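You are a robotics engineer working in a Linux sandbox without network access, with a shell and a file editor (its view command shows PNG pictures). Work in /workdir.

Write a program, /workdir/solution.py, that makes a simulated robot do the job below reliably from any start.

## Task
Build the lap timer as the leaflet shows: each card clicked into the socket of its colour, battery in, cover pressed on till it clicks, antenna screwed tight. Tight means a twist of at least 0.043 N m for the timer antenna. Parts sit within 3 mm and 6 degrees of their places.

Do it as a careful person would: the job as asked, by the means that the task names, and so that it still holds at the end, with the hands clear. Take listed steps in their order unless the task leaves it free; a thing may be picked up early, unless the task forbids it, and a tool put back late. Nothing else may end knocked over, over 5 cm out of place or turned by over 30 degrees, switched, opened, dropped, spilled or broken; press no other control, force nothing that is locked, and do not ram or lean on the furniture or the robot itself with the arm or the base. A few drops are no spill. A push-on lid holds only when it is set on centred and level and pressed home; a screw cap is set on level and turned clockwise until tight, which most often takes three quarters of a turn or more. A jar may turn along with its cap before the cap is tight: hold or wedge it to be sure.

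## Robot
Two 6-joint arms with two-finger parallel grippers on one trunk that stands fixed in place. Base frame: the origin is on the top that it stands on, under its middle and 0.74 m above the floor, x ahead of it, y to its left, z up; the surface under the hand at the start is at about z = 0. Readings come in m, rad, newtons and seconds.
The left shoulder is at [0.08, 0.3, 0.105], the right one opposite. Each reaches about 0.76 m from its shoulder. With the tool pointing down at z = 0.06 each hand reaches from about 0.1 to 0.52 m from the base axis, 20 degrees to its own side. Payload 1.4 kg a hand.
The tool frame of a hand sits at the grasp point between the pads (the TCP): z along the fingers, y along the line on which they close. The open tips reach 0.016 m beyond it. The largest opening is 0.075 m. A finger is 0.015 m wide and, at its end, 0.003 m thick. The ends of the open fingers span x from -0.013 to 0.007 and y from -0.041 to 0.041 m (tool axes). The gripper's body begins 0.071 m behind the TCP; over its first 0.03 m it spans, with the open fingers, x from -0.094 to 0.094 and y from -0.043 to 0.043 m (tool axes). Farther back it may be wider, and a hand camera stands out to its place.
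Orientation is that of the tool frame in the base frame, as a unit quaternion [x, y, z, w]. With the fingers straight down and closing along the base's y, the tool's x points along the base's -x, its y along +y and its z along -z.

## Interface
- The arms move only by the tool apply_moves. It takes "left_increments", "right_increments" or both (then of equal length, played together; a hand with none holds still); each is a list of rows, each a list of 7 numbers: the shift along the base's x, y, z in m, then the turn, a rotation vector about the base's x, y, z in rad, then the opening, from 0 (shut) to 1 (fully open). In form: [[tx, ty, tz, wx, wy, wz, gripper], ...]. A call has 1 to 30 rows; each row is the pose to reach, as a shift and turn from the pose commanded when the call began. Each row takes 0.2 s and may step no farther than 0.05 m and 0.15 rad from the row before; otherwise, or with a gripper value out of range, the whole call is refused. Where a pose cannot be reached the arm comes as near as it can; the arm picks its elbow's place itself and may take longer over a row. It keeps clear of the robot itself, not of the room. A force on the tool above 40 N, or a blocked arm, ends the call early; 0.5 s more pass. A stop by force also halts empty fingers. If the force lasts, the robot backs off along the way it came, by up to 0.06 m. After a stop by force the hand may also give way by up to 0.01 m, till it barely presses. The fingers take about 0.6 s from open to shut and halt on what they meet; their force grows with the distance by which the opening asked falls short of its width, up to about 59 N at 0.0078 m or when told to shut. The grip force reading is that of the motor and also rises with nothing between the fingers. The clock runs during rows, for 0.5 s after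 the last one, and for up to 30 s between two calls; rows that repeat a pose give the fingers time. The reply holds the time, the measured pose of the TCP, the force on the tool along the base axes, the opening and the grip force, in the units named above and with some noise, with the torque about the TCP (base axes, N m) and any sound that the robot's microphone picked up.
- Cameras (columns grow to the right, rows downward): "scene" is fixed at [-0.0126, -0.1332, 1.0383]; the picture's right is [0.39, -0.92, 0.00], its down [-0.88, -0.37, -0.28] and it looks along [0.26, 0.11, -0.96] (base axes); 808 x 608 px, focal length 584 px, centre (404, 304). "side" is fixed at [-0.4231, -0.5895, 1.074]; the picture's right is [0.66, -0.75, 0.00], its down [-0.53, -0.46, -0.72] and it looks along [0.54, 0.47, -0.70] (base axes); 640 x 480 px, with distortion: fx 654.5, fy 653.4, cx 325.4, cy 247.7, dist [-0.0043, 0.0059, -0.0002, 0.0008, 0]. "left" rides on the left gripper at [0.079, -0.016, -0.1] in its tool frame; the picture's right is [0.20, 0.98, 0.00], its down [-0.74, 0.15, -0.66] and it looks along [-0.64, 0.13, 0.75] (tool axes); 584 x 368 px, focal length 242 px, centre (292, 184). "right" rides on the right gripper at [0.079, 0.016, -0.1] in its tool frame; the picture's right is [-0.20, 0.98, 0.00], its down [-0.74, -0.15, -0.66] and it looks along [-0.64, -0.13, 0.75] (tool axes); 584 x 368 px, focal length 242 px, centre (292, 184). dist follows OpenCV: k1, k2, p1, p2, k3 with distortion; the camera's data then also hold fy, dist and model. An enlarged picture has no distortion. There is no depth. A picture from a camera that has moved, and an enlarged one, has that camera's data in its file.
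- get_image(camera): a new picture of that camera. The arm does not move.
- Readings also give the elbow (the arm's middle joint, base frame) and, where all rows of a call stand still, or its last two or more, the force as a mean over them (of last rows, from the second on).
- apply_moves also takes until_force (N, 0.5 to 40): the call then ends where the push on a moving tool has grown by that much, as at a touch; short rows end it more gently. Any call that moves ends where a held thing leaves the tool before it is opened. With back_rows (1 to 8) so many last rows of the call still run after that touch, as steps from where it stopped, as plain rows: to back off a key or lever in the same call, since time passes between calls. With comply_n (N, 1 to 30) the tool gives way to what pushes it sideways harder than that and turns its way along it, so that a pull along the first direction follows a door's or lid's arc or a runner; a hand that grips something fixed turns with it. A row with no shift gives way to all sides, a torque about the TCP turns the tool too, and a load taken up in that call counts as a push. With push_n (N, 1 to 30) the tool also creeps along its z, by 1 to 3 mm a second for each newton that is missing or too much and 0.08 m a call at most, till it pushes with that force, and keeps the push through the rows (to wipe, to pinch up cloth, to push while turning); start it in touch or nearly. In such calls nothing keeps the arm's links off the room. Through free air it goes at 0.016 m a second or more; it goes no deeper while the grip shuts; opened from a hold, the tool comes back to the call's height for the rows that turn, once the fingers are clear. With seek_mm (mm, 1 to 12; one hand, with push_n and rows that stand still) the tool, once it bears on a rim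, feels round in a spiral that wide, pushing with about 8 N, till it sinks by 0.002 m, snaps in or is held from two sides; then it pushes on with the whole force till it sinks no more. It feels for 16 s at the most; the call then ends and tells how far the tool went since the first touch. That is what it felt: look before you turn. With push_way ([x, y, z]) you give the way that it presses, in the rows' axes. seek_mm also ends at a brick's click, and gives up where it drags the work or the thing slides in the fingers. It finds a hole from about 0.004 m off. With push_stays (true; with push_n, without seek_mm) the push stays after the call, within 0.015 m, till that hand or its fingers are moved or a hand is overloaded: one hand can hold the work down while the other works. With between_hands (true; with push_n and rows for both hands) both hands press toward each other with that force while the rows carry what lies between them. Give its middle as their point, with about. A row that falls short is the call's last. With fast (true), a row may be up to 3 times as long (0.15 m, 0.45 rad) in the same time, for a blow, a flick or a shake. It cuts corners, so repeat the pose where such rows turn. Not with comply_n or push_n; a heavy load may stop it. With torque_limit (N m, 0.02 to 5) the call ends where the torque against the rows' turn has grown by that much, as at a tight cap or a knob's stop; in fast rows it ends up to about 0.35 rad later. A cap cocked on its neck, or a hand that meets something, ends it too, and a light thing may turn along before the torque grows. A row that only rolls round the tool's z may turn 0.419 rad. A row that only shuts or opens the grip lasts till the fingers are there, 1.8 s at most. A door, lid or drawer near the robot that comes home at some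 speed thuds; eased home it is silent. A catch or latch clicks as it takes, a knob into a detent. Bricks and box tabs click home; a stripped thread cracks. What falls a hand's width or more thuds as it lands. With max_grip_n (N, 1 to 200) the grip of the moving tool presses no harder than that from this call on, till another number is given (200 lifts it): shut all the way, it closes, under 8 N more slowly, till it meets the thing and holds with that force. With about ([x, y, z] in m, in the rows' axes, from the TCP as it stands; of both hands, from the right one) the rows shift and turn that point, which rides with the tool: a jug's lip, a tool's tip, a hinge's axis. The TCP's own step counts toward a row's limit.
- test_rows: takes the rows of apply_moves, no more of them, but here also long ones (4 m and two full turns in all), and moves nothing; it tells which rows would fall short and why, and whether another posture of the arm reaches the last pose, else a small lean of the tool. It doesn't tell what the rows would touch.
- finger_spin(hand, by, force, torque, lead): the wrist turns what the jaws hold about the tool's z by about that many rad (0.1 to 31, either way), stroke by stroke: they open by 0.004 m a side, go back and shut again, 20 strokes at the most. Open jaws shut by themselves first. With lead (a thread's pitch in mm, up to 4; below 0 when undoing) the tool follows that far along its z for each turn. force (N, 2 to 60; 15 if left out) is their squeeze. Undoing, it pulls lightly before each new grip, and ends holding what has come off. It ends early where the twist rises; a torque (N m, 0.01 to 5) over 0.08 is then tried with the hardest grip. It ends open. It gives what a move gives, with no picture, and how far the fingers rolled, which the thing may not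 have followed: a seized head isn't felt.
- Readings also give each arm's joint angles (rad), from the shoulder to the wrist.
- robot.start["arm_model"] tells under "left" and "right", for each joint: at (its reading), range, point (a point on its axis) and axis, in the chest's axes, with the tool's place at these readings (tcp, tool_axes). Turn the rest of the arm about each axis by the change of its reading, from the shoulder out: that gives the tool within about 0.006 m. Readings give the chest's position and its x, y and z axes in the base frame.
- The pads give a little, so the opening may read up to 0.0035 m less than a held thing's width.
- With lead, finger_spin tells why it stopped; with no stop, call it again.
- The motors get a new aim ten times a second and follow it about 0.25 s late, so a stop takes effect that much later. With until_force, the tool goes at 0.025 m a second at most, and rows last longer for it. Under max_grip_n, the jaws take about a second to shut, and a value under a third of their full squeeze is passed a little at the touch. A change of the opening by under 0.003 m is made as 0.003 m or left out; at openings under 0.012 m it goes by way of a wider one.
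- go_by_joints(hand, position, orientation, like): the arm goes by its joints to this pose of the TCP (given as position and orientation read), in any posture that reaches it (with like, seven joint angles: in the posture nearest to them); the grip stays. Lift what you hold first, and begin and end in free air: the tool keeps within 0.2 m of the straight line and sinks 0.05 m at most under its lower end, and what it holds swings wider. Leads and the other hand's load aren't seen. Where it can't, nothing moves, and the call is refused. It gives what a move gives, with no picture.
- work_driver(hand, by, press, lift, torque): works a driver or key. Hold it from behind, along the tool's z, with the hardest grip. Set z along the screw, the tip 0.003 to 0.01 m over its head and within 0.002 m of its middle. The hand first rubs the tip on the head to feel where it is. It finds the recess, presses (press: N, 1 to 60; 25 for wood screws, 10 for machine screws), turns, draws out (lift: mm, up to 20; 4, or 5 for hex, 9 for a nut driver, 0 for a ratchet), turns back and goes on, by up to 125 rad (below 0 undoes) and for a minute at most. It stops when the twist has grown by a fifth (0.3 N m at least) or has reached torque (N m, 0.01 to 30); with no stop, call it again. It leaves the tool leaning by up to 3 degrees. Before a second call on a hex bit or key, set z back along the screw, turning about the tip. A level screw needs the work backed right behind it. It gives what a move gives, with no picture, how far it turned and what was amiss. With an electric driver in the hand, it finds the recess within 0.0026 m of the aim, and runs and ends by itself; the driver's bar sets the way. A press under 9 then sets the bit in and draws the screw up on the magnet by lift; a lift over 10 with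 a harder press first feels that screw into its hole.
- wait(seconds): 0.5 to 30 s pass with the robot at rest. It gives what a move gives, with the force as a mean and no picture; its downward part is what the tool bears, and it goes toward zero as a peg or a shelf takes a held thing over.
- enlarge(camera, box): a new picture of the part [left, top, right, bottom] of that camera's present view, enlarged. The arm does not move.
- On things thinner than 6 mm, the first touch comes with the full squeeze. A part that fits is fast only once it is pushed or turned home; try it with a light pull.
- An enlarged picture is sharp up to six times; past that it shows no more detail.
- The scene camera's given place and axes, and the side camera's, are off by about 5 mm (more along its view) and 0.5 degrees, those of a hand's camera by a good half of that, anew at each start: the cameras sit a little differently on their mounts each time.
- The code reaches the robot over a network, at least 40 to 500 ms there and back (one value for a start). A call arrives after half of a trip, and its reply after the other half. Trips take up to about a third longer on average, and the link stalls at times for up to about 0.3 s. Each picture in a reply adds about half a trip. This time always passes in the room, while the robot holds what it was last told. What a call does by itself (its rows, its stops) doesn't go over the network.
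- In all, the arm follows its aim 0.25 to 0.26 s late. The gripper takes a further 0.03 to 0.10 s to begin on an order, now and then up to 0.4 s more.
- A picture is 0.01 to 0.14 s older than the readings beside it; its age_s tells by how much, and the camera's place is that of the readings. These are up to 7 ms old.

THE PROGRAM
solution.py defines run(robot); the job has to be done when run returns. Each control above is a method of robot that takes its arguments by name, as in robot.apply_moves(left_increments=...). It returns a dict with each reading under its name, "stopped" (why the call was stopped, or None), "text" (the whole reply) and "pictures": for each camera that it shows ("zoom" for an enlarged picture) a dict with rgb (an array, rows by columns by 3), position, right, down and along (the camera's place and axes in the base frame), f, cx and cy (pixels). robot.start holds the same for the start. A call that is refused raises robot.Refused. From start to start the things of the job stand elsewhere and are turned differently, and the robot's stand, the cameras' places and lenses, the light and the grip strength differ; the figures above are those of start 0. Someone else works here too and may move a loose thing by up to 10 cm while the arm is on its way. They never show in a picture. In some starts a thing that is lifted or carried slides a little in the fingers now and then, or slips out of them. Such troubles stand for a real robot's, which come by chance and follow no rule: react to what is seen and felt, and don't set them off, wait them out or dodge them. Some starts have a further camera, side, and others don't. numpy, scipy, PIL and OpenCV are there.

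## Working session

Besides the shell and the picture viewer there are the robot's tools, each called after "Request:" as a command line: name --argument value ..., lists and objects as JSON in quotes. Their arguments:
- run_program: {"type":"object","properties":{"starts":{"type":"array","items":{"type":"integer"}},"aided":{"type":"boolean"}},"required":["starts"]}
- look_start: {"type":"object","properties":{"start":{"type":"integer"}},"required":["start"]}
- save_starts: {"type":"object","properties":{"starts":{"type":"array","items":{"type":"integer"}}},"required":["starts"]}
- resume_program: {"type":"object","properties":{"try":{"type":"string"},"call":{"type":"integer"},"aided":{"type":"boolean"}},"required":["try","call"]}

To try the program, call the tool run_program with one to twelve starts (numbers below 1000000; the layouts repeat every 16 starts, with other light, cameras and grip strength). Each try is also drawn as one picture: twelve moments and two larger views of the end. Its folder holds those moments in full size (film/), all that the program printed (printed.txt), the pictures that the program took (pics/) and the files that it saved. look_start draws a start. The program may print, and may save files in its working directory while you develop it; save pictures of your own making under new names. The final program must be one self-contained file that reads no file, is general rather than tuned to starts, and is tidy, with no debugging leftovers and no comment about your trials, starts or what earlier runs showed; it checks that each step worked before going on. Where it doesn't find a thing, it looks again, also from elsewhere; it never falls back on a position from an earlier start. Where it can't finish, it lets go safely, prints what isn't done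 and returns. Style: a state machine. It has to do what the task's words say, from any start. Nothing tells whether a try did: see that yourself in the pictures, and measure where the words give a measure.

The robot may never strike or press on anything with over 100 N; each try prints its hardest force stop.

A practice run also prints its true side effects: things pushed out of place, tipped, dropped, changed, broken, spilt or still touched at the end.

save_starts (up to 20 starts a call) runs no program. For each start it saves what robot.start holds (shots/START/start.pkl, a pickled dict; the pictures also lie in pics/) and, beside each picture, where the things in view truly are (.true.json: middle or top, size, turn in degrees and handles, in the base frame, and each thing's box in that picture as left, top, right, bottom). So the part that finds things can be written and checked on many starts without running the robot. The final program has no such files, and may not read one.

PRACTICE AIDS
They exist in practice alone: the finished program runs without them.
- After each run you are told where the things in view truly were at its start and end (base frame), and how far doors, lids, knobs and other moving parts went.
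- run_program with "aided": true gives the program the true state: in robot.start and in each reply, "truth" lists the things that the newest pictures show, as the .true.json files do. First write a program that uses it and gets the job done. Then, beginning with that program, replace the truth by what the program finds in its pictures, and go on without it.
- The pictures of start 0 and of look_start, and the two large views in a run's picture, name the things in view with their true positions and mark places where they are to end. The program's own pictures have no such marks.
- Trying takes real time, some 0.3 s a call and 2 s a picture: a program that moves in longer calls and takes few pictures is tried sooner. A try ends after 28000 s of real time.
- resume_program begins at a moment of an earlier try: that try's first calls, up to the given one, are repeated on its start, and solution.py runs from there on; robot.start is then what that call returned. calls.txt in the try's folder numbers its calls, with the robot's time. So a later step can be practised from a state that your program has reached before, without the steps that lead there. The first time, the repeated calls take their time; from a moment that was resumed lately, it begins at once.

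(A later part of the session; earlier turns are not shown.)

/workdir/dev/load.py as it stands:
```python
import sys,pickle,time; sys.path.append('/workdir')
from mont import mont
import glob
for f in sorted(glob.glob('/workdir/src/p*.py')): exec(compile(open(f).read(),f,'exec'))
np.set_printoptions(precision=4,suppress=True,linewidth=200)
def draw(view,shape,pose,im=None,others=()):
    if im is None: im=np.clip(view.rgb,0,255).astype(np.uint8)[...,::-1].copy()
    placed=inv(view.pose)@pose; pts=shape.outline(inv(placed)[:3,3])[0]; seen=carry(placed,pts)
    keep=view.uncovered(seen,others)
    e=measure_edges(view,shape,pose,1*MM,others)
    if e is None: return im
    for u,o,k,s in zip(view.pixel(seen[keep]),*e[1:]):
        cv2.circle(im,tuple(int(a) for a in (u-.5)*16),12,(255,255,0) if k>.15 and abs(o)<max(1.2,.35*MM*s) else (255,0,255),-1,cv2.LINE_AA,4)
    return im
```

```bash
cd /workdir; for s in 6 11; do echo == $s; sed -n '/offsets/,$p' runs/017_start$s/log.txt | grep -v "timer q\|^CHOOSE\|grip plan\|^RECOVER" | sed 's/ at \[.*//' | awk '/^(APPROACH|FIND|GRASP|LAY)/{skip=1; next} /^(ALIGN|PRESS|SCREW|CHECK|FINISH)/{skip=0} !skip || /!!|note/' | cut -c1-230; done
```

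```text
== 6
  offsets [(array([ 0.4,  0.2,  0.1, -2.1,  2.1, -0.1]), array([ 1.9, -9.1, -2.1,  0.4, -0.4, -0.1])), (array([-0.2,  0.6,  0.2, -0.7,  0.8, -1.9]), array([ 5. , -6.5, -2.2, -0.2, -0.4,  0. ]))] timer [303.8 132.5   0.   -0.   -0.
  !! Trouble('the left hand has no room where it should go')
  !! Trouble('the left hand has no room where it should go')
  !! Trouble('the left hand has no room where it should go')
  !! Trouble('the left hand has no room where it should go')
ALIGN battery t=162 real=237
      fit#53 [59] battery q 0.78 n 67 moved [-0.6 -0.2  0.8  0.2  0.8  0.2]
      fit#56 [60, 61] battery q 0.76 n 106 moved [-0.6 -0.   1.1  0.2  2.1  0.5]
      fit#59 [62, 63] battery q 0.78 n 107 moved [-0.1  0.   0.2  0.1  0.6  0.2]
PRESS battery t=187 real=276
   down [-0.3  0.5  7.5  0.3 -0.3 -0.1] [0.4, -0.8, 8.0]
   pushed {'push_n': 12} [-0.3  0.7  7.2  0.6 -0.5  0. ] [0.6, -0.1, 12.0]
    note left 209.0 ['the left tool went since the first touch: [-0.0002, -0.0001, -0.0002]'] None
   pushed {'push_n': 19, 'seek_mm': 3} [-0.4  0.5  7.2  1.3 -0.8  0.3] [-0.4, -0.6, 9.2]
  !! Trouble('the battery did not go home')
ALIGN battery t=210 real=306
      fit#60 [64] battery q 0.78 n 66 moved [ 0.7  0.  -1.2 -0.4 -2.8 -0.7]
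      fit#63 [65, 66] battery q 0.76 n 126 moved [-0.3 -0.1  0.6 -0.1 -1.2 -0.1]
PRESS battery t=233 real=338
   down [-0.8 -1.3 -0.  -0.1  0.3 -0. ] [-0.6, 1.2, 2.7]
   pushed {'push_n': 12} [-0.8 -0.8 -0.6  0.2 -0.   0. ] [1.5, -1.5, 11.9]
    grip left 0.032 -> 0.0322 0.1
CHECK battery t=240 real=345
      fit#66 [67, 68] battery q 0.60 n 128 moved [ 0.5 -0.4 -0.  -0.4  0.8 -0.2]
   check 0.6009389671361502 [ 0.5 -0.4 -0.  -0.4  0.8 -0.2]
ALIGN cover t=484 real=679
      fit#99 [99] cover q 0.89 n 413 moved [ 0.   0.   0.   0.1 -0.   0. ]
      fit#102 [100, 101, 103] cover q 0.74 n 575 moved [ 2.  -0.7  1.9  0.  -1.1  0.2]
      fit#105 [104, 105, 107] cover q 0.71 n 543 moved [-1.2 -1.   0.1 -0.1  0.6  0.4]
PRESS cover t=513 real=722
   down [ 1.3  0.7  6.7 -0.  -0.1 -0.3] [1.6, -1.5, 7.7]
   pushed {'push_n': 22} [ 0.8  1.2  5.1  1.2  0.3 -0.3] [0.5, -4.4, 19.5]
    note left 534.0 ["left hand out of reach, approached as far as the arm can: row 10 (row 10: the arm would meet the robot's body; short by 0.0 m and 0.0 rad)", 'the left tool went since the first touch: [-0.0026, 0.0012, -0.003
   pushed {'push_n': 29, 'seek_mm': 3} [ 0.8 -3.1  1.6  1.5  5.1  1. ] [-1.1, 3.5, 7.8]
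  !! Trouble('the cover did not go home')
ALIGN cover t=537 real=756
      fit#106 [108] cover q 0.85 n 345 moved [-0.2  1.5 -1.1 -1.2 -4.6 -1.1]
      fit#109 [109, 110, 112] cover q 0.73 n 436 moved [ 1.6  0.4 -0.7 -0.3 -0.1  0.5]
      fit#112 [113, 114, 116] cover q 0.59 n 406 moved [ 0.1  0.1 -0.1 -0.  -0.2  0.1]
PRESS cover t=576 real=819
   down [-0.6 -0.4  1.   0.1  0.3  0.2] [1.0, -0.3, 2.4]
    note left 580.0 ['heard: snap'] None
   pushed {'push_n': 22} [-1.1  0.7 -2.9  1.1  0.5 -0.1] [2.7, -5.6, 18.2]
    grip left 0.062 -> 0.0618 0.1
CHECK cover t=583 real=828
      fit#115 [117, 118] cover q 0.75 n 443 moved [ 0.3 -0.3  0.1 -0.3 -0.1 -0.2]
   check 0.7495769881556683 [ 0.3 -0.3  0.1 -0.3 -0.1 -0.2]
ALIGN antenna t=615 real=868
      fit#119 [124] antenna q 0.62 n 59 moved [ 0.2 -0.3  0.2 -0.4  0.4 -0. ]
      fit#121 [125, 126, 127] antenna q 0.53 n 123 moved [-0.  -0.3  0.1 -0.4 -0.3  0. ]
SCREW antenna t=630 real=889
   down [-0.4 -1.   1.6 -0.2 -0.   0.3] [0.7, 1.1, 4.1]
   pushed [-0.2 -0.9  1.6 -0.2 -0.   0.1] [1.3, -0.1, 4.9]
      fit#123 [128, 129, 130] antenna q 0.58 n 123 moved [-0.3  0.5 -0.   1.2  0.6 -0.2]
    note left 682.1 ['fingers rolled: 6.004', 'strokes: 4'] None
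   spun [ 1.3 -0.6 -8.8 -0.1 -1.  17.9] [-1.1, 0.6, -1.2] [0.03, -0.01, 0.03] 0.0688
      fit#125 [131, 132, 133] antenna q 0.56 n 205 moved [-0.1 -0.4  0.7  0.3  0.6  1.4]
    note left 722.0 ['fingers rolled: 6.004', 'strokes: 5'] None
   spun [ -0.6   0.7 -15.2  -2.    2.4 -86. ] [1.7, 0.4, 0.0] [0.01, 0.03, 0.02] 0.0266
      fit#127 [134, 135, 136] antenna q 0.59 n 121 moved [-1.1 -0.7  0.5  0.8 -1.   1.2]
    note left 769.6 ['fingers rolled: 6.004', 'strokes: 3'] None
   spun [ -1.8  -0.3 -21.3  -2.1   3.2 -68.3] [0.8, 0.6, -0.1] [-0.01, -0.03, 0.01] 0.0696
      fit#129 [137, 138, 139] antenna q 0.58 n 149 moved [ 0.1  0.7 -1.5 -0.5  0.6  0.6]
FINISH antenna t=776 real=1029
end real 1033
== 11
  offsets [(array([-0.1,  0.1,  0.3, -1.5,  0.4, -1.1]), array([-4.1,  2.2, -3.8,  0.2, -0.6,  0.1])), (array([-0.5,  0.8,  0.2,  5.2,  0.8, -2.8]), array([22.8,  6.1, -6.2, -0.3, -0.6,  0.2]))] timer [195.2 144.1   0.   -0.    0.
ALIGN battery t=112 real=184
      fit#43 [45] battery q 0.76 n 73 moved [ 0.6  0.1  0.4 -0.5 -0.5  0.3]
      fit#46 [46, 47] battery q 0.71 n 106 moved [ 0.6  0.1  0.6  0.4 -0.8 -0.4]
PRESS battery t=127 real=205
   down [-0.5 -0.9  8.9 -0.2  0.1  0. ] [-0.3, -0.2, 8.4]
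   pushed {'push_n': 12} [-0.9 -1.   8.3 -0.2  0.1  0. ] [-0.2, -0.8, 12.3]
    note left 148.0 ['the left tool went since the first touch: [-0.0009, -0.0006, -0.0004]'] None
   pushed {'push_n': 19, 'seek_mm': 3} [-1.7 -0.6  7.8 -2.1  3.3 -0.7] [0.7, 0.3, 9.6]
  !! Trouble('the battery did not go home')
ALIGN battery t=149 real=241
      fit#47 [48] battery q 0.75 n 72 moved [-0.2 -0.3 -0.  -0.8 -3.2  0.3]
      fit#50 [49, 50] battery q 0.76 n 111 moved [ 0.9  0.2  0.8  0.1 -0.9 -0.2]
PRESS battery t=171 real=275
   down [-0.  -0.2  8.5 -0.3  0.1  0.1] [0.0, 1.1, 10.2]
   pushed {'push_n': 12} [-0.3 -0.4  8.2 -0.2  0.3  0.3] [0.1, 0.8, 13.1]
    note left 192.1 ['the left tool went since the first touch: [-0.0008, 0.0, -0.0008]'] None
   pushed {'push_n': 19, 'seek_mm': 3} [ 0.2 -0.1  7.4 -2.9  2.8 -0.8] [-0.3, -0.6, 9.7]
  !! Trouble('the battery did not go home')
ALIGN battery t=194 real=303
      fit#51 [51] battery q 0.76 n 74 moved [-0.6 -0.2 -0.2 -0.2 -3.1  0.2]
      fit#54 [52, 53] battery q 0.69 n 110 moved [ 1.   0.2  0.8 -0.  -0.8 -0.3]
PRESS battery t=212 real=333
   down [-0.6  0.6  9.   0.2 -0.1  0.2] [-0.2, 2.9, 11.0]
   pushed {'push_n': 12} [-1.4  0.1  8.3 -0.   0.3  0.3] [-0.1, 1.8, 12.2]
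    note left 233.7 ['the left tool went since the first touch: [-0.0003, -0.0004, 0.0003]'] None
   pushed {'push_n': 19, 'seek_mm': 3} [-2.1  0.2  8.9 -2.8  2.9 -0.2] [1.7, -0.6, 8.5]
  !! Trouble('the battery did not go home')
ALIGN battery t=262 real=410
      fit#58 [57] battery q 0.76 n 71 moved [ 0.5  0.1  0.3 -0.1 -0.7  0.2]
      fit#61 [58, 59] battery q 0.71 n 110 moved [ 1.   0.1  1.1 -0.1 -1.4  0.3]
      fit#64 [60, 61] battery q 0.65 n 107 moved [-0.5 -0.1 -0.3  0.3  2.3 -0.3]
      fit#67 [62, 63] battery q 0.69 n 112 moved [ 0.   0.  -0.  -0.1  0.2  0. ]
PRESS battery t=284 real=453
   down [ 0.   0.9  0.3  0.1 -0.5 -0.3] [-0.1, 0.6, 3.4]
   pushed {'push_n': 12} [ 0.1  0.4 -0.4 -0.  -0.1 -0.1] [0.4, 0.3, 12.6]
    grip left 0.032 -> 0.0322 0.1
CHECK battery t=291 real=462
      fit#70 [64, 65] battery q 0.81 n 163 moved [ 0.2  0.2 -0.3 -0.2 -0.9 -0.8]
   check 0.8109452736318408 [ 0.2  0.2 -0.3 -0.2 -0.9 -0.8]
ALIGN cover t=459 real=674
      fit#93 [87] cover q 0.42 n 223 moved [-0. -0.  0.  0.  0. -0.]
      fit#96 [88, 90] cover q 0.63 n 445 moved [ 0.6 -0.6  1.9  0.2 -0.2 -0.6]
PRESS cover t=481 real=712
   down [ 0.  -0.2  2.2 -0.1 -0.1 -0.2] [-0.1, -1.5, 4.4]
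    note left 485.0 ['heard: snap'] None
   pushed {'push_n': 22} [ 0.4 -0.4  0.2  0.2 -0.4 -0.2] [-0.1, -2.2, 20.7]
    grip left 0.062 -> 0.0614 0.1
CHECK cover t=488 real=718
      fit#99 [91, 93] cover q 0.66 n 498 moved [ 0.4  0.4  0.5  0.1 -0.4 -0.2]
   check 0.664886515353805 [ 0.4  0.4  0.5  0.1 -0.4 -0.2]
ALIGN antenna t=527 real=770
      fit#103 [98] antenna q 0.63 n 62 moved [ 0.  -0.5  0.4 -0.2  0.3  0. ]
      fit#105 [99, 100] antenna q 0.64 n 89 moved [ 0.  -0.3  0.1 -0.2  0.1  0. ]
SCREW antenna t=537 real=785
   down [-0.5 -1.6  2.  -0.4  0.1  0.1] [-0.3, -0.1, 4.7]
   pushed [-0.6 -1.7  2.  -0.4  0.1  0.1] [0.0, -1.2, 4.4]
      fit#107 [101, 102] antenna q 0.63 n 89 moved [-0.1  1.  -0.   1.8  0.1  0. ]
    note left 615.7 ['fingers rolled: 6.004', 'strokes: 4'] None
   spun [ 1.1 -2.  -2.8  0.3 -1.1 20. ] [0.2, 0.6, 0.0] [-0.02, -0.01, 0.02] 0.0751
      fit#109 [103, 104] antenna q 0.59 n 126 moved [-0.4  0.1 -0.8 -0.3 -0.2  0.4]
    note left 677.6 ['fingers rolled: 6.004', 'strokes: 6'] None
   spun [ 1.  -0.7 -6.9 -0.2 -1.4 31.4] [-1.0, 1.2, 0.7] [-0.07, -0.03, 0.02] 0.0692
      fit#111 [105, 106] antenna q 0.50 n 127 moved [-1.   0.3 -2.4 -0.1 -0.4 -1.1]
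    note left 747.5 ['fingers rolled: 3.735', 'strokes: 4'] None
   spun [ -0.5  -3.6 -14.6  -0.1  -0.2  -0.9] [0.3, 1.2, -1.1] [-0.02, 0.0, 0.07] 0.0751
      fit#113 [107, 108] antenna q 0.74 n 95 moved [-0.6 -0.6 -0.9  1.6 -0.2 -0.1]
FINISH antenna t=750 real=975
end real 979
```

```bash
cd /workdir; head -14 runs/017_start15/log.txt | cut -c1-160; grep -A3 "^PRESS" runs/017_start4/log.txt | grep "down\|pushed" | head -8; grep "fit.*battery" runs/017_start4/log.txt | sed -n 4,12p | cut -c1-140; python3 dev/show.py 017_start15 v1 v2 v3 v4
```

```text
SURVEY  t=0 real=0
      fit#0 [3] timer q 0.02 n 20 moved [-2.8 -2.2 -0.8  0.  -0.   0.2] at [69.5 39.5 -0.8] 0.3s
      fit#1 [3] timer q 0.03 n 29 moved [-0.1  2.2 -1.1 -0.   0.   0.2] at [69.7 42.4 -1.1] 0.2s
      fit#2 [4] timer q 0.02 n 19 moved [-2.3 -0.2  0.1 -0.   0.   0.1] at [196.7  25.3   0.1] 0.3s
      fit#3 [4] timer q 0.02 n 24 moved [-0.9  1.2 -0.7  0.  -0.   0.4] at [199.   27.8  -0.7] 0.3s
      fit#4 [5] timer q 0.03 n 28 moved [ 3.1 -1.4  0.4  0.  -0.   0.2] at [ 61.7 -54.5   0.4] 0.3s
      fit#5 [5] timer q 0.02 n 22 moved [ 2.2  1.5  1.  -0.   0.   0.2] at [ 61.3 -59.9   1. ] 0.3s
      fit#6 [6] timer q 0.03 n 31 moved [ 1.4 -1.2 -1.4  0.  -0.   0.9] at [238.9 -98.7  -1.4] 0.2s
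      fit#7 [6] timer q 0.03 n 27 moved [-1.7  0.6 -4.6 -0.   0.   0.3] at [239.2 -98.1  -4.6] 0.3s
      fit#8 [7] timer q 0.03 n 31 moved [-2.  -1.7  1.4 -0.  -0.   0.2] at [ 171.7 -184.5    1.4] 0.3s
      fit#9 [7] timer q 0.03 n 25 moved [ 0.7  1.7 -0.8 -0.  -0.   0.1] at [ 171.7 -183.2   -0.8] 0.3s
      fit#10 [9] timer q 0.06 n 46 moved [-1.4 -0.2  0.5  0.  -0.  -0.6] at [ 517.7 -438.9    0.5] 0.2s
      fit#11 [9] timer q 0.06 n 44 moved [-1.2  0.3  0.7 -0.   0.  -0.1] at [ 517.8 -436.3    0.7] 0.2s
      fit#12 [10] timer q 0.00 n 0 moved [0. 0. 0. 0. 0. 0.] at [217.5 -90.    0. ] 0.5s
   down [ 0.  -0.4  8.2 -0.1  0.1  0. ] [0.0, -2.6, 7.4]
   pushed {'push_n': 12} [ 0.  -0.4  7.9 -0.3  0.3  0. ] [-0.4, -1.4, 11.0]
   down [-1.2 -0.4  8.3 -0.3 -0.  -0.1] [1.5, -1.9, 6.8]
   pushed {'push_n': 12} [-1.2 -0.4  8.1 -0.5  0.1 -0.1] [1.0, -2.0, 11.6]
   down [ 0.2 -0.3  5.7 -0.1  0.2 -0. ] [1.6, -1.5, 5.7]
   pushed {'push_n': 12} [ 0.7 -0.6  5.1 -0.8  0.2 -0. ] [0.5, -1.5, 12.0]
   down [-0.3  0.2  8.3 -0.  -0.1 -0. ] [0.2, -0.8, 6.4]
   pushed {'push_n': 12} [-0.3 -0.1  7.9 -0.3 -0.2  0. ] [0.8, -2.3, 10.8]
      fit#38 [39] battery q 0.90 n 78 moved [-0.5  0.1  0.   0.6 -0.3  0.4] at [159.3  66.2  49.2] 0.0s
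      fit#39 [40] battery q 0.76 n 66 moved [ 0.4  0.1  0.3 -0.1  0.6  0.2] at [289.6  67.   70.2] 0.5s
      fit#42 [41, 42] battery q 0.73 n 118 moved [ 0.4 -0.   0.9  0.3  0.2  0.3] at [288.8  67.1  39. ] 0.1s
      fit#43 [43] battery q 0.76 n 66 moved [-0.3  0.  -0.5 -1.  -1.6 -0.3] at [290.8  67.3  69.7] 0.5s
      fit#46 [44, 45] battery q 0.66 n 105 moved [ 0.4 -0.1  0.8 -0.   0.9 -0.2] at [290.8  68.   39.1] 0.9s
      fit#49 [46, 47] battery q 0.64 n 90 moved [-0.  -0.   0.   0.3  0.3  0.2] at [291.3  67.1  35.6] 1.2s
      fit#50 [48] battery q 0.78 n 68 moved [-0.4 -0.  -0.9  0.3 -0.6 -0.5] at [288.5  66.6  66.3] 0.5s
      fit#53 [49, 50] battery q 0.72 n 116 moved [ 0.4  0.2  0.8 -0.   0.1 -0.5] at [288.6  67.   40.7] 0.1s
      fit#56 [51, 52] battery q 0.66 n 95 moved [-0.1 -0.1 -0.  -0.1  1.2  0.4] at [290.6  66.9  34.3] 1.1s
```

View /workdir/pics/a.png

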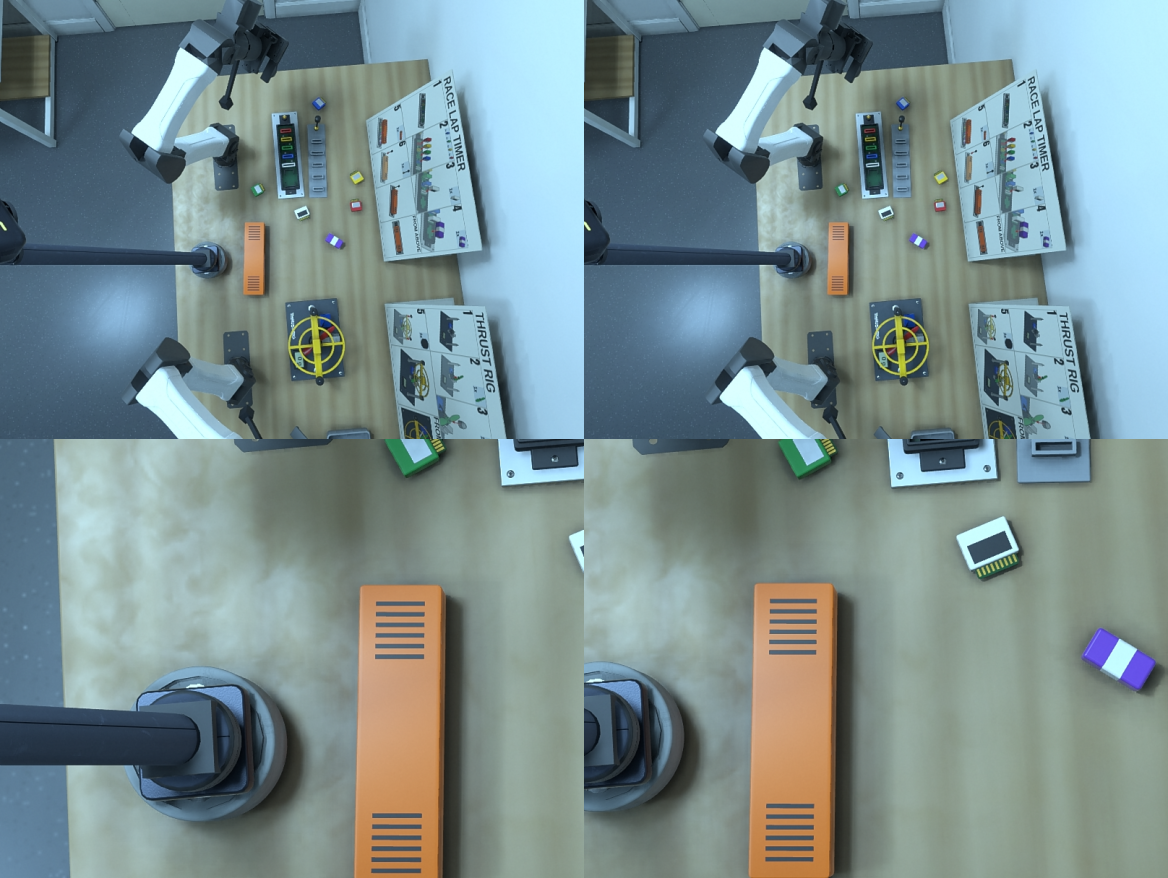

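```bash
cd /workdir; wc -l src/*.py; cat build.sh; cat dev/debug.py; cat src/p1*.py src/p2*.py
```

```text
   93 src/p1_geometry.py
  276 src/p2_vision.py
  153 src/p3_things.py
  276 src/p4_arms.py
  272 src/p5_eyes.py
  161 src/p6_plans.py
  292 src/p7_job.py
 1523 total
#!/bin/sh
cd /workdir; cat src/p*.py > solution.py; [ "$1" = final ] || cat dev/debug.py >> solution.py; python3 -m py_compile solution.py && wc -l solution.py


# ---- development hooks (not part of the final program)
import pickle, time, os, sys
np.set_printoptions(precision=3, suppress=True, linewidth=200)
DBG = dict(n=0, log=open('log.txt', 'w'), robot=None, clock=0, keep=[])
SKIP = ('card',)
LIMIT = 1200
def log(*a):
    print(*a, file=DBG['log'], flush=True)
def six(p): return (untwist(p) / np.repeat([MM, DEG], 3)).round(1)
_View = View.__init__
def _view_init(self, picture, gains, pose, screens=(), balls=np.zeros((0, 4))):
    _View(self, picture, gains, pose, screens, balls)
    DBG['n'] += 1; self.id = DBG['n']
    cv2.imwrite(f'v{self.id:03d}.png', picture['rgb'][..., ::-1])
    pickle.dump(dict(pic={k: v for k, v in picture.items() if k != 'rgb'}, gains=gains, pose=pose, balls=balls, hands=[(a.width, a.tool) for a in DBG['job'].arms], screens=[(p, m) for s, p, m in screens]), open(f'v{self.id:03d}.pkl', 'wb'))
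    watchdog()
View.__init__ = _view_init
class Overtime(BaseException): pass
def watchdog():
    if time.time() - DBG['t0'] > LIMIT or DBG['clock'] > 2500: raise Overtime()
_fit = fit
def fit(views, shape, guess, doubt, reach=6, others=(), enough=.85):
    t = time.time(); r = _fit(views, shape, guess, doubt, reach, others, enough)
    names = {id(t.shape): t.name for t in DBG['job'].things}
    DBG['keep'].append(dict(views=[(v.id, v.pose, bool(v.screens)) for v in views], name=names.get(id(shape), 'other'), guess=guess, freedom=doubt, reach=reach, others=[(names[id(s)], p) for s, p in others], result=tuple(r)))
    log(f'      fit#{len(DBG["keep"]) - 1}', [v.id for v in views], names.get(id(shape), 'other'), 'q %.2f n %d' % r[1:], 'moved', six(inv(guess) @ r.pose), 'at', (r.pose[:3, 3] * 1000).round(1), '%.1fs' % (time.time() - t))
    return r
_take = Arm.take
def _take2(self, reply, freely=True):
    DBG['clock'] = reply['clock']; watchdog()
    notes = [l for l in reply['text'].split('\n') if l and not l.startswith(('left_', 'right_', 'chest', 'clock')) and 'joints allow' not in l]
    if notes or reply['stopped']: log('    note', self.side, reply['clock'], notes, reply['stopped'])
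    return _take(self, reply, freely)
Arm.take = _take2
_play = Arm.play
def _play2(self, qs, **o):
    DBG.setdefault('plays', []).append(dict(side=self.side, clock=DBG['clock'], qs=np.array(qs), start=self.joints, other=self.other.joints, offsets=self.offsets, correction=self.correction, things=[(t.name, t.pose) for t in self.things], held=self.held and (self.held.name, self.in_hand), opening=self.opening))
    return _play(self, qs, **o)
Arm.play = _play2
_grip = Arm.grip
def _grip2(self, opening, **o):
    _grip(self, opening, **o); log('    grip', self.side, opening, '->', self.width, self.reply[self.side + '_grip_force'])
Arm.grip = _grip2
_best = Planner.best_grip
def _best2(self, part):
    g = _best(self, part); log('    grip plan', g.arm.side, 'score %.1f' % g.score, 'direct', g.direct, 'open', round(g.opening, 3), 'tilt %.0f' % (np.arccos(min(1, -g.tool[2, 2])) / DEG), g.tool[:3, 3]); return g
Planner.best_grip = _best2
for _s in State:
    if hasattr(Job, _s.name.lower()):
        def _wrap(f, name):
            def g(self):
                log(f'{name} {self.part.name if self.part else ""} t={DBG["clock"]:.0f} real={time.time() - DBG["t0"]:.0f}')
                try: r = f(self)
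                except Exception as e: log('  !!', repr(e)); raise
                if name == 'CALIBRATE': log('  offsets', [((a.offsets / DEG).round(1), six(a.stand)) for a in self.arms], 'timer', six(self.timer.pose))
                if name == 'SURVEY': log('  things', [(t.name, None if t.pose is None else (t.pose[:3, 3] * 1000).round().astype(int).tolist() + [round(heading(t.pose, Z) / DEG)]) for t in self.things])
                return r
            return g
        setattr(Job, _s.name.lower(), _wrap(getattr(Job, _s.name.lower()), _s.name))
def run(robot):
    DBG['t0'] = time.time()
    job = DBG['job'] = Job(robot)
    _choose = job.choose
    def choose():
        job.parts = [p for p in job.parts if not any(k in p.name for k in SKIP)]
        return _choose()
    job.choose = choose
    try: job.run()
    except Overtime: print('WATCHDOG')
    finally: pickle.dump(DBG['keep'], open('fits.pkl', 'wb')); pickle.dump(DBG.get('plays'), open('plays.pkl', 'wb')); log('end real', round(time.time() - DBG['t0']))
"""Builds the lap timer: five cards, battery, cover and antenna.

Things are found by matching their shapes to the pictures. The cards lie flat, so the right hand picks
each one up by its edges and gives it to the left hand, which fits every part. A part that the proper
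hand cannot take where it lies is first laid down elsewhere. Job, at the end, is the state machine.

Poses are 4 x 4 matrices in metres; shapes are written in millimetres.
"""
import contextlib
import enum
import itertools
from collections import Counter, namedtuple

import cv2
import numpy as np
from scipy.optimize import least_squares
from scipy.spatial import ConvexHull
from scipy.spatial.transform import Rotation

# ---------------------------------------------------------------------------------------- geometry

MM = 1e-3
DEG = np.pi / 180
X, Y, Z = range(3)


def frame(axes=np.eye(3), origin=(0, 0, 0)):
    pose = np.eye(4)
    pose[:3, :3], pose[:3, 3] = axes, origin
    return pose


def shift(x=0., y=0., z=0.):
    """A translation given in millimetres."""
    return frame(origin=(x * MM, y * MM, z * MM))


def turn(axis, angle):
    """A rotation about X, Y or Z, or a stack of them for an array of angles."""
    i, j = (axis + 1) % 3, (axis + 2) % 3
    pose = np.tile(np.eye(4), np.shape(angle) + (1, 1))
    pose[..., i, i] = pose[..., j, j] = np.cos(angle)
    pose[..., j, i], pose[..., i, j] = np.sin(angle), -np.sin(angle)
    return pose


def inv(pose):
    return frame(pose[:3, :3].T, -pose[:3, :3].T @ pose[:3, 3])


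def carry(pose, points):
    return np.asarray(points) @ np.swapaxes(pose[..., :3, :3], -1, -2) + (
        pose[:3, 3] if pose.ndim == 2 else pose[:, None, :3, 3])


def twist(six):
    """The pose for a shift and a rotation vector."""
    return frame(Rotation.from_rotvec(six[3:]).as_matrix(), six[:3])


def untwist(pose):
    return np.r_[pose[:3, 3], Rotation.from_matrix(pose[:3, :3]).as_rotvec()]


def apart(a, b):
    """Distance and angle between two poses."""
    six = untwist(inv(a) @ b)
    return np.linalg.norm(six[:3]), np.linalg.norm(six[3:])


def blend(a, b, share):
    return a @ twist(share * untwist(inv(a) @ b))


def levelled(pose, height):
    """The pose stood exactly on whichever of its axes is nearest to upright, at the given height."""
    up = pose[:3, np.abs(pose[Z, :3]).argmax()]
    up = up * np.sign(up[Z])
    axis = np.cross(up, (0, 0, 1))
    lean = Rotation.from_rotvec(axis / np.sinc(np.arccos(min(up[Z], 1)) / np.pi)).as_matrix()
    return frame(lean @ pose[:3, :3], (*pose[:2, 3], height))


def heading(pose, up):
    """The compass direction of a pose that has the given axis upright."""
    axis = pose[:3, Y if up == X else X]
    return np.arctan2(axis[Y], axis[X])


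def ramp(value, low, high):
    return np.clip((value - low) / (high - low), 0, 1)


# ------------------------------------------------------------------------------------------ vision

BENCH = np.array([170., 140., 105.])  # every camera is balanced so that the wood has this colour
HUES = {  # paint: hue in degrees, tolerance, least saturation
    'wood': (57, 18, .11), 'red': (-3, 22, .2), 'orange': (45, 24, .28), 'yellow': (80, 17, .27), 'gold': (75, 22, .27),
    'green': (145, 30, .15), 'board': (150, 45, .08), 'blue': (-128, 30, .15), 'purple': (-58, 30, .15)}
NEUTRALS = {  # paint: brightness relative to the wood where it begins and is sure, most saturation
    'black': (.8, .55, .16), 'white': (.6, .95, .135), 'grey': (.4, .6, .105)}

Fit = namedtuple('Fit', 'pose quality support')


def tints(rgb):
    r, g, b = np.moveaxis(rgb + 8, -1, 0)
    return (r - g) / (r + g), (g - b) / (g + b)


def likeness(rgb, paint):
    """How well balanced colours match a paint, from 0 to 1."""
    u, v = tints(rgb)
    saturation = np.hypot(u, v)
    if paint in NEUTRALS:
        begins, sure, most = NEUTRALS[paint]
        return ramp(rgb.mean(-1) / BENCH.mean(), begins, sure) * ramp(saturation, most + .03, most - .03)
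    hue, tolerance, least = HUES[paint]
    off = np.abs((np.arctan2(v, u) / DEG - hue + 180) % 360 - 180)
    return ramp(off, tolerance + 8, tolerance - 4) * ramp(saturation, least - .04, least + .06)


def white_balance(pictures):
    """Channel gains for one camera, from the wood in its pictures."""
    rgb = np.vstack([picture['rgb'][::3, ::3].reshape(-1, 3) for picture in pictures]).astype(float)
    u, v = tints(rgb)
    wood = (np.abs(u - .08) < .07) & (np.abs(v - .14) < .07) & (rgb[:, 1] > 60)
    return BENCH / np.median(rgb[wood], 0) if wood.sum() > 500 else np.ones(3)


class Solid:
    """A convex piece of one paint: the hull of its corners, rounded outward by a radius."""

    def __init__(self, corners, paint, radius=0., outlined=True):
        self.corners, self.paint, self.radius = np.array(corners, float) * MM, paint, radius * MM
        hull = ConvexHull(self.corners)
        _, first, face = np.unique(hull.equations.round(5), axis=0, return_index=True, return_inverse=True)
        face = face.ravel()
        self.planes = hull.equations[first]
        self.edges = [(*self.corners[np.delete(triangle, k)], self.planes[face[i], :3], self.planes[face[j], :3])
                      for i, (triangle, near) in enumerate(zip(hull.simplices, hull.neighbors))
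                      for k, j in enumerate(near) if outlined and j > i and face[i] != face[j]]


def box(x, y, z, paint, radius=0., outlined=True):
    spans = [(min(span) + radius, max(span) - radius) for span in (x, y, z)]
    return Solid(list(itertools.product(*spans)), paint, radius, outlined)


def lathe(profile, paint, radius=0., x=0., sides=16, outlined=True):
    """A round piece about an upright axis, from (radius, height) pairs."""
    angles = np.arange(sides) * 2 * np.pi / sides
    return Solid([(x + r * np.cos(a), r * np.sin(a), z) for r, z in profile for a in angles], paint, radius, outlined)


class Shape:
    """What a thing looks like. The paint of its first solid is the one that is searched for."""

    def __init__(self, solids):
        self.solids = solids
        self.paints = np.array([solid.paint for solid in solids] + [''])
        self.corners = np.vstack([solid.corners for solid in solids])
        rows = []
        for k, solid in enumerate(solids):
            for a, b, left, right in solid.edges:
                length = np.linalg.norm(b - a)
                count = min(int(length / (1.2 * MM)), 24)
                rows += [(*(a + (b - a) * (i + 1) / (count + 1)), *((b - a) / length), *left, *right, solid.radius, k)
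                         for i in range(count)]
        rows = np.reshape(rows, (-1, 14))
        self.points, self.along, self.left, self.right = np.split(rows[:, :12], 4, axis=1)
        self.radius, self.owner = rows[:, 12:13], rows[:, 13].astype(int)

    def cast(self, eye, points, grow=0.):
        """For rays from the eye through points: the solid hit first (or -1) and where (1 is at the point)."""
        rays = points - eye
        first, which = np.full(len(points), np.inf), np.full(len(points), -1)
        for k, solid in enumerate(self.solids):
            slope = rays @ solid.planes[:, :3].T
            gap = .75 * solid.radius + grow - solid.planes[:, 3] - solid.planes[:, :3] @ eye
            cut = gap / np.where(np.abs(slope) < 1e-12, 1e-12, slope)
            enter, leave = np.where(slope < 0, cut, -np.inf).max(1), np.where(slope >= 0, cut, np.inf).min(1)
            hit = (enter < leave) & (enter > 0) & (enter < first)
            first[hit], which[hit] = enter[hit], k
        return which, first

    def outline(self, eye):
        """Points at which one paint ends as seen from the eye: place, tangent, normal and the two paints."""
        rays = self.points - eye
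        i = np.nonzero(np.sum(rays * self.left, 1) * np.sum(rays * self.right, 1) < 0)[0]
        out = np.cross(self.along[i], rays[i])
        out *= (np.sign(np.sum(out * (self.left[i] + self.right[i]), 1)) / np.linalg.norm(out, axis=1))[:, None]
        points = self.points[i] + out * self.radius[i]
        inner = self.cast(eye, points - out * (.5 * MM + .25 * self.radius[i]))[0]
        outer = self.cast(eye, points + out * .6 * MM)[0]
        shown = (inner == self.owner[i]) & (self.paints[inner] != self.paints[outer])
        return [a[shown] for a in (points, self.along[i], out, self.paints[inner], self.paints[outer])]


class View:
    """A picture with its camera's pose. Screens (shape, pose, margin) and balls, both in the camera's frame,
    hide parts of it."""

    def __init__(self, picture, gains, pose, screens=(), balls=np.zeros((0, 4))):
        self.rgb = cv2.GaussianBlur((picture['rgb'] * gains).astype(np.float32), (0, 0), .8)
        self.focal = np.array([picture['f'], picture.get('fy') or picture['f']])
        self.centre = np.array([picture['cx'], picture['cy']])
        self.size = np.array(self.rgb.shape[1::-1])
        self.pose, self.screens, self.balls = pose, list(screens), balls

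    def pixel(self, seen):
        """Where points in the camera's frame lie in the picture."""
        return self.centre + self.focal * seen[..., :2] / np.maximum(seen[..., 2:], MM)

    def shows(self, pixels, border=2):
        return np.all((pixels > border) & (pixels < self.size - border), -1)

    def uncovered(self, seen, others=()):
        """Which points, given in the camera's frame, are in the picture with nothing before them."""
        distance = np.linalg.norm(seen, axis=1, keepdims=True)
        along = seen / distance @ self.balls[:, :3].T
        behind = (along > 0) & (along < distance) & (np.sum(self.balls[:, :3] ** 2, 1) - along ** 2 < self.balls[:, 3] ** 2)
        free = self.shows(self.pixel(seen), 4) & (seen[:, Z] > 20 * MM) & ~behind.any(1)
        for screen, place, margin in self.screens + [(shape, inv(self.pose) @ pose, .5 * MM) for shape, pose in others]:
            free &= screen.cast(inv(place)[:3, 3], carry(inv(place), seen), margin)[1] > 1
        return free

    def colours(self, pixels):
        pixels = np.clip(pixels - .5, -10, 10000).astype(np.float32)
        return cv2.remap(self.rgb, pixels[..., 0], pixels[..., 1], cv2.INTER_LINEAR, borderMode=cv2.BORDER_REPLICATE)


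def camera_pose(picture):
    axes = np.array([picture['right'], picture['down'], picture['along']]).T
    return frame(Rotation.from_matrix(axes).as_matrix(), picture['position'])


def measure_edges(view, shape, pose, reach, others):
    """Looks across the expected outline for the real one. Gives, for each point, how it moves with the
    pose (pixels per twist), how far off it is (pixels), how clear it is, and the pixels per metre."""
    placed = inv(view.pose) @ pose
    points, along, out, inner, outer = shape.outline(inv(placed)[:3, 3])
    seen = carry(placed, points)
    keep = view.uncovered(seen, others)
    if keep.sum() < 6:
        return None
    points, along, out, inner, outer, seen = (a[keep] for a in (points, along, out, inner, outer, seen))
    pixels = view.pixel(seen)
    tangent = view.pixel(carry(placed, points + .1 * MM * along)) - pixels
    tangent /= np.linalg.norm(tangent, axis=1, keepdims=True) + 1e-12
    normal = tangent @ [[0, 1], [-1, 0]]
    normal *= np.sign(np.sum(normal * (view.pixel(carry(placed, points + .1 * MM * out)) - pixels), 1))[:, None]

    scale = view.focal[0] / np.median(seen[:, Z])
    far = int(np.clip(reach * scale, 3, 60))
    steps = np.arange(-far - 3, far + 4)
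    lines = pixels[:, None] + normal[:, None] * steps[:, None]
    rgb = np.mean([view.colours(lines + k * tangent[:, None]) for k in (-1.5, 0, 1.5)], 0)
    contrast = np.linalg.norm(rgb[:, 3:-1] - rgb[:, 1:-3], axis=-1)
    before, after = (rgb[:, :-6] + rgb[:, 1:-5]) / 2, (rgb[:, 6:] + rgb[:, 5:-1]) / 2
    here = contrast[:, 1:-1]
    clear = np.minimum(here / (12 + .12 * before.mean(-1)), 1) * view.shows(lines[:, 3:-3])
    clear *= (here >= contrast[:, :-2]) & (here > contrast[:, 2:])
    for paint in set(inner):
        k = inner == paint
        clear[k] *= likeness(before[k], paint) * (1 - .85 * likeness(after[k], paint))
    for paint in set(outer) - {''}:
        k = outer == paint
        clear[k] *= .4 + .6 * likeness(after[k], paint)
    i, j = np.arange(len(points)), np.argmax(clear * np.exp(-.5 * (steps[3:-3] / far) ** 2) * (1 + here / 200), 1)
    a, b, c = (contrast[i, j + k] for k in range(3))
    off = steps[3:-3][j] + np.clip(.5 * (a - c) / np.minimum(a - 2 * b + c, -1e-6), -.5, .5)

    pull = np.c_[normal, -np.sum(normal * seen[:, :2], 1) / seen[:, Z]] * view.focal[0] / seen[:, 2:] @ placed[:3, :3]
    return np.c_[pull, np.cross(points, pull)], off, clear[i, j], np.full(len(off), scale)


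def converge(views, shape, guess, pose, freedom, reach, others):
    """Moves a shape from a pose until its outline matches the views, looking less far in each round."""
    for far in np.r_[np.geomspace(reach, .8, 7), .8]:
        found = [measure_edges(view, shape, pose, far * MM, others) for view in views]
        if not any(found):
            return Fit(guess, 0., 0)
        slope, off, clear, scale = (np.concatenate(a) for a in zip(*filter(None, found)))
        drift, step = untwist(inv(guess) @ pose), np.zeros(6)
        for width in np.geomspace(max(.7 * far, .2), .2, 6):
            noise = np.maximum(.7, width * MM * scale)
            weight = clear / (1 + ((off - slope @ step) / noise) ** 2) ** 2 / (2 * noise) ** 2
            step = np.linalg.solve(slope.T @ (slope * weight[:, None]) + np.diag(freedom ** -2),
                                   slope.T @ (weight * off) - drift / freedom ** 2)
        pose = pose @ twist(step)
    good = (clear > .15) & (np.abs(off - slope @ step) < np.maximum(1.2, .35 * MM * scale))
    return Fit(pose, good.mean(), int(good.sum()))


def fit(views, shape, guess, doubt, reach=6, others=(), enough=.85):
    """The pose in which a shape matches the views. The doubt about the guess is along and about its own
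    axes (mm, degrees), and others may hide the shape. A poor match is tried again from around the guess."""
    freedom = np.array(doubt) * np.repeat([MM, DEG], 3)
    best = converge(views, shape, guess, guess, freedom, reach, others)
    for factor, axis in itertools.product((1, -1, 2, -2), np.nonzero(np.array(doubt) >= 3)[0]):
        if best.quality > enough:
            break
        trial = converge(views, shape, guess, guess @ twist(factor * freedom * np.eye(6)[axis]), freedom, reach, others)
        if trial.quality > best.quality + .06 and trial.support > best.support:
            best = trial
    return best


def grid(half, cell):
    xs, ys = np.meshgrid(*(np.arange(-round(h / cell), round(h / cell) + 1) * cell for h in half))
    return np.stack([xs, ys, 0 * xs], -1)


def match_tile(view, shape, centre, half, attitudes, cell):
    """Slides the shape over a level patch. Gives for each place its best score, attitude and position."""
    eye = view.pose[:3, 3] - centre

    def shadow(points):
        return (eye + (points - eye) * eye[Z] / np.maximum(eye[Z] - points[:, Z:], 20 * MM))[:, :2]

    rim = max(round(6 * MM / cell), 3)
    extent = np.max([np.abs(shadow(carry(attitude, shape.corners))).max(0) for attitude in attitudes], 0)
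    columns, rows = (np.minimum(extent, .4) / cell).astype(int) + rim + 2
    area = grid(half + cell * np.array([columns, rows]), cell) + centre
    seen = carry(inv(view.pose), area)
    rgb, shown = view.colours(view.pixel(seen)), view.shows(view.pixel(seen)) & (seen[..., Z] > 20 * MM)
    paints = list(dict.fromkeys(shape.paints[:-1]))
    maps = [(likeness(rgb, paint) * shown).astype(np.float32) for paint in paints + ['wood']]
    if maps[0].sum() < 10:
        return None

    def share(evidence, mask):
        return cv2.matchTemplate(evidence, (mask / max(mask.sum(), 1)).astype(np.float32), cv2.TM_CCORR)

    scores = []
    for attitude in attitudes:
        stencil = np.zeros((2 * rows + 1, 2 * columns + 1), np.uint8)
        for solid in sorted(shape.solids, key=lambda solid: attitude[Z, :3] @ solid.corners.mean(0)):
            hull = cv2.convexHull((16 * (shadow(carry(attitude, solid.corners)) / cell + (columns, rows))).astype(np.int32))
            cv2.fillConvexPoly(stencil, hull, 1 + paints.index(solid.paint), shift=4)
        around = cv2.dilate(stencil, np.ones((2 * rim + 1,) * 2)).astype(bool) & ~cv2.dilate(stencil, None).astype(bool)
        score = share(maps[0], stencil == 1) * (1 - share(maps[0], around)) * (.2 + .8 * share(maps[-1], around))
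        others = [k for k in range(1, len(paints)) if np.any(stencil == k + 1)]
        if others:
            score *= .3 + .7 * np.mean([share(maps[k], stencil == k + 1) for k in others], 0)
        scores.append(score)
    return np.max(scores, 0).ravel(), np.argmax(scores, 0).ravel(), area[rows:-rows, columns:-columns].reshape(-1, 3)


def search(view, shape, region, height, attitudes, cell, keep=1, spacing=15 * MM):
    """The best (score, pose) pairs for a shape whose origin lies at a height within a region (low, high)."""
    low, high = np.array(region, float)
    depth = max(np.abs(carry(attitude, shape.corners)[:, Z]).max() for attitude in attitudes)
    counts = np.ceil((high - low) / max(3 * cell * (view.pose[Z, 3] - height) / depth, .1)).astype(int)
    half = (high - low) / counts / 2
    centres = [np.r_[low + half * (2 * np.array(k) + 1), height] for k in np.ndindex(*counts)]
    tiles = list(filter(None, (match_tile(view, shape, centre, half, attitudes, cell) for centre in centres)))
    if not tiles:
        return []
    scores, chosen, places = (np.concatenate(a) for a in zip(*tiles))
    found = []
    while len(found) < keep and scores.max() > .04:
        best = scores.argmax()
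        found.append((scores[best], frame(origin=places[best]) @ attitudes[chosen[best]]))
        scores[np.linalg.norm(places - places[best], axis=1) < spacing] = 0
    return found
```

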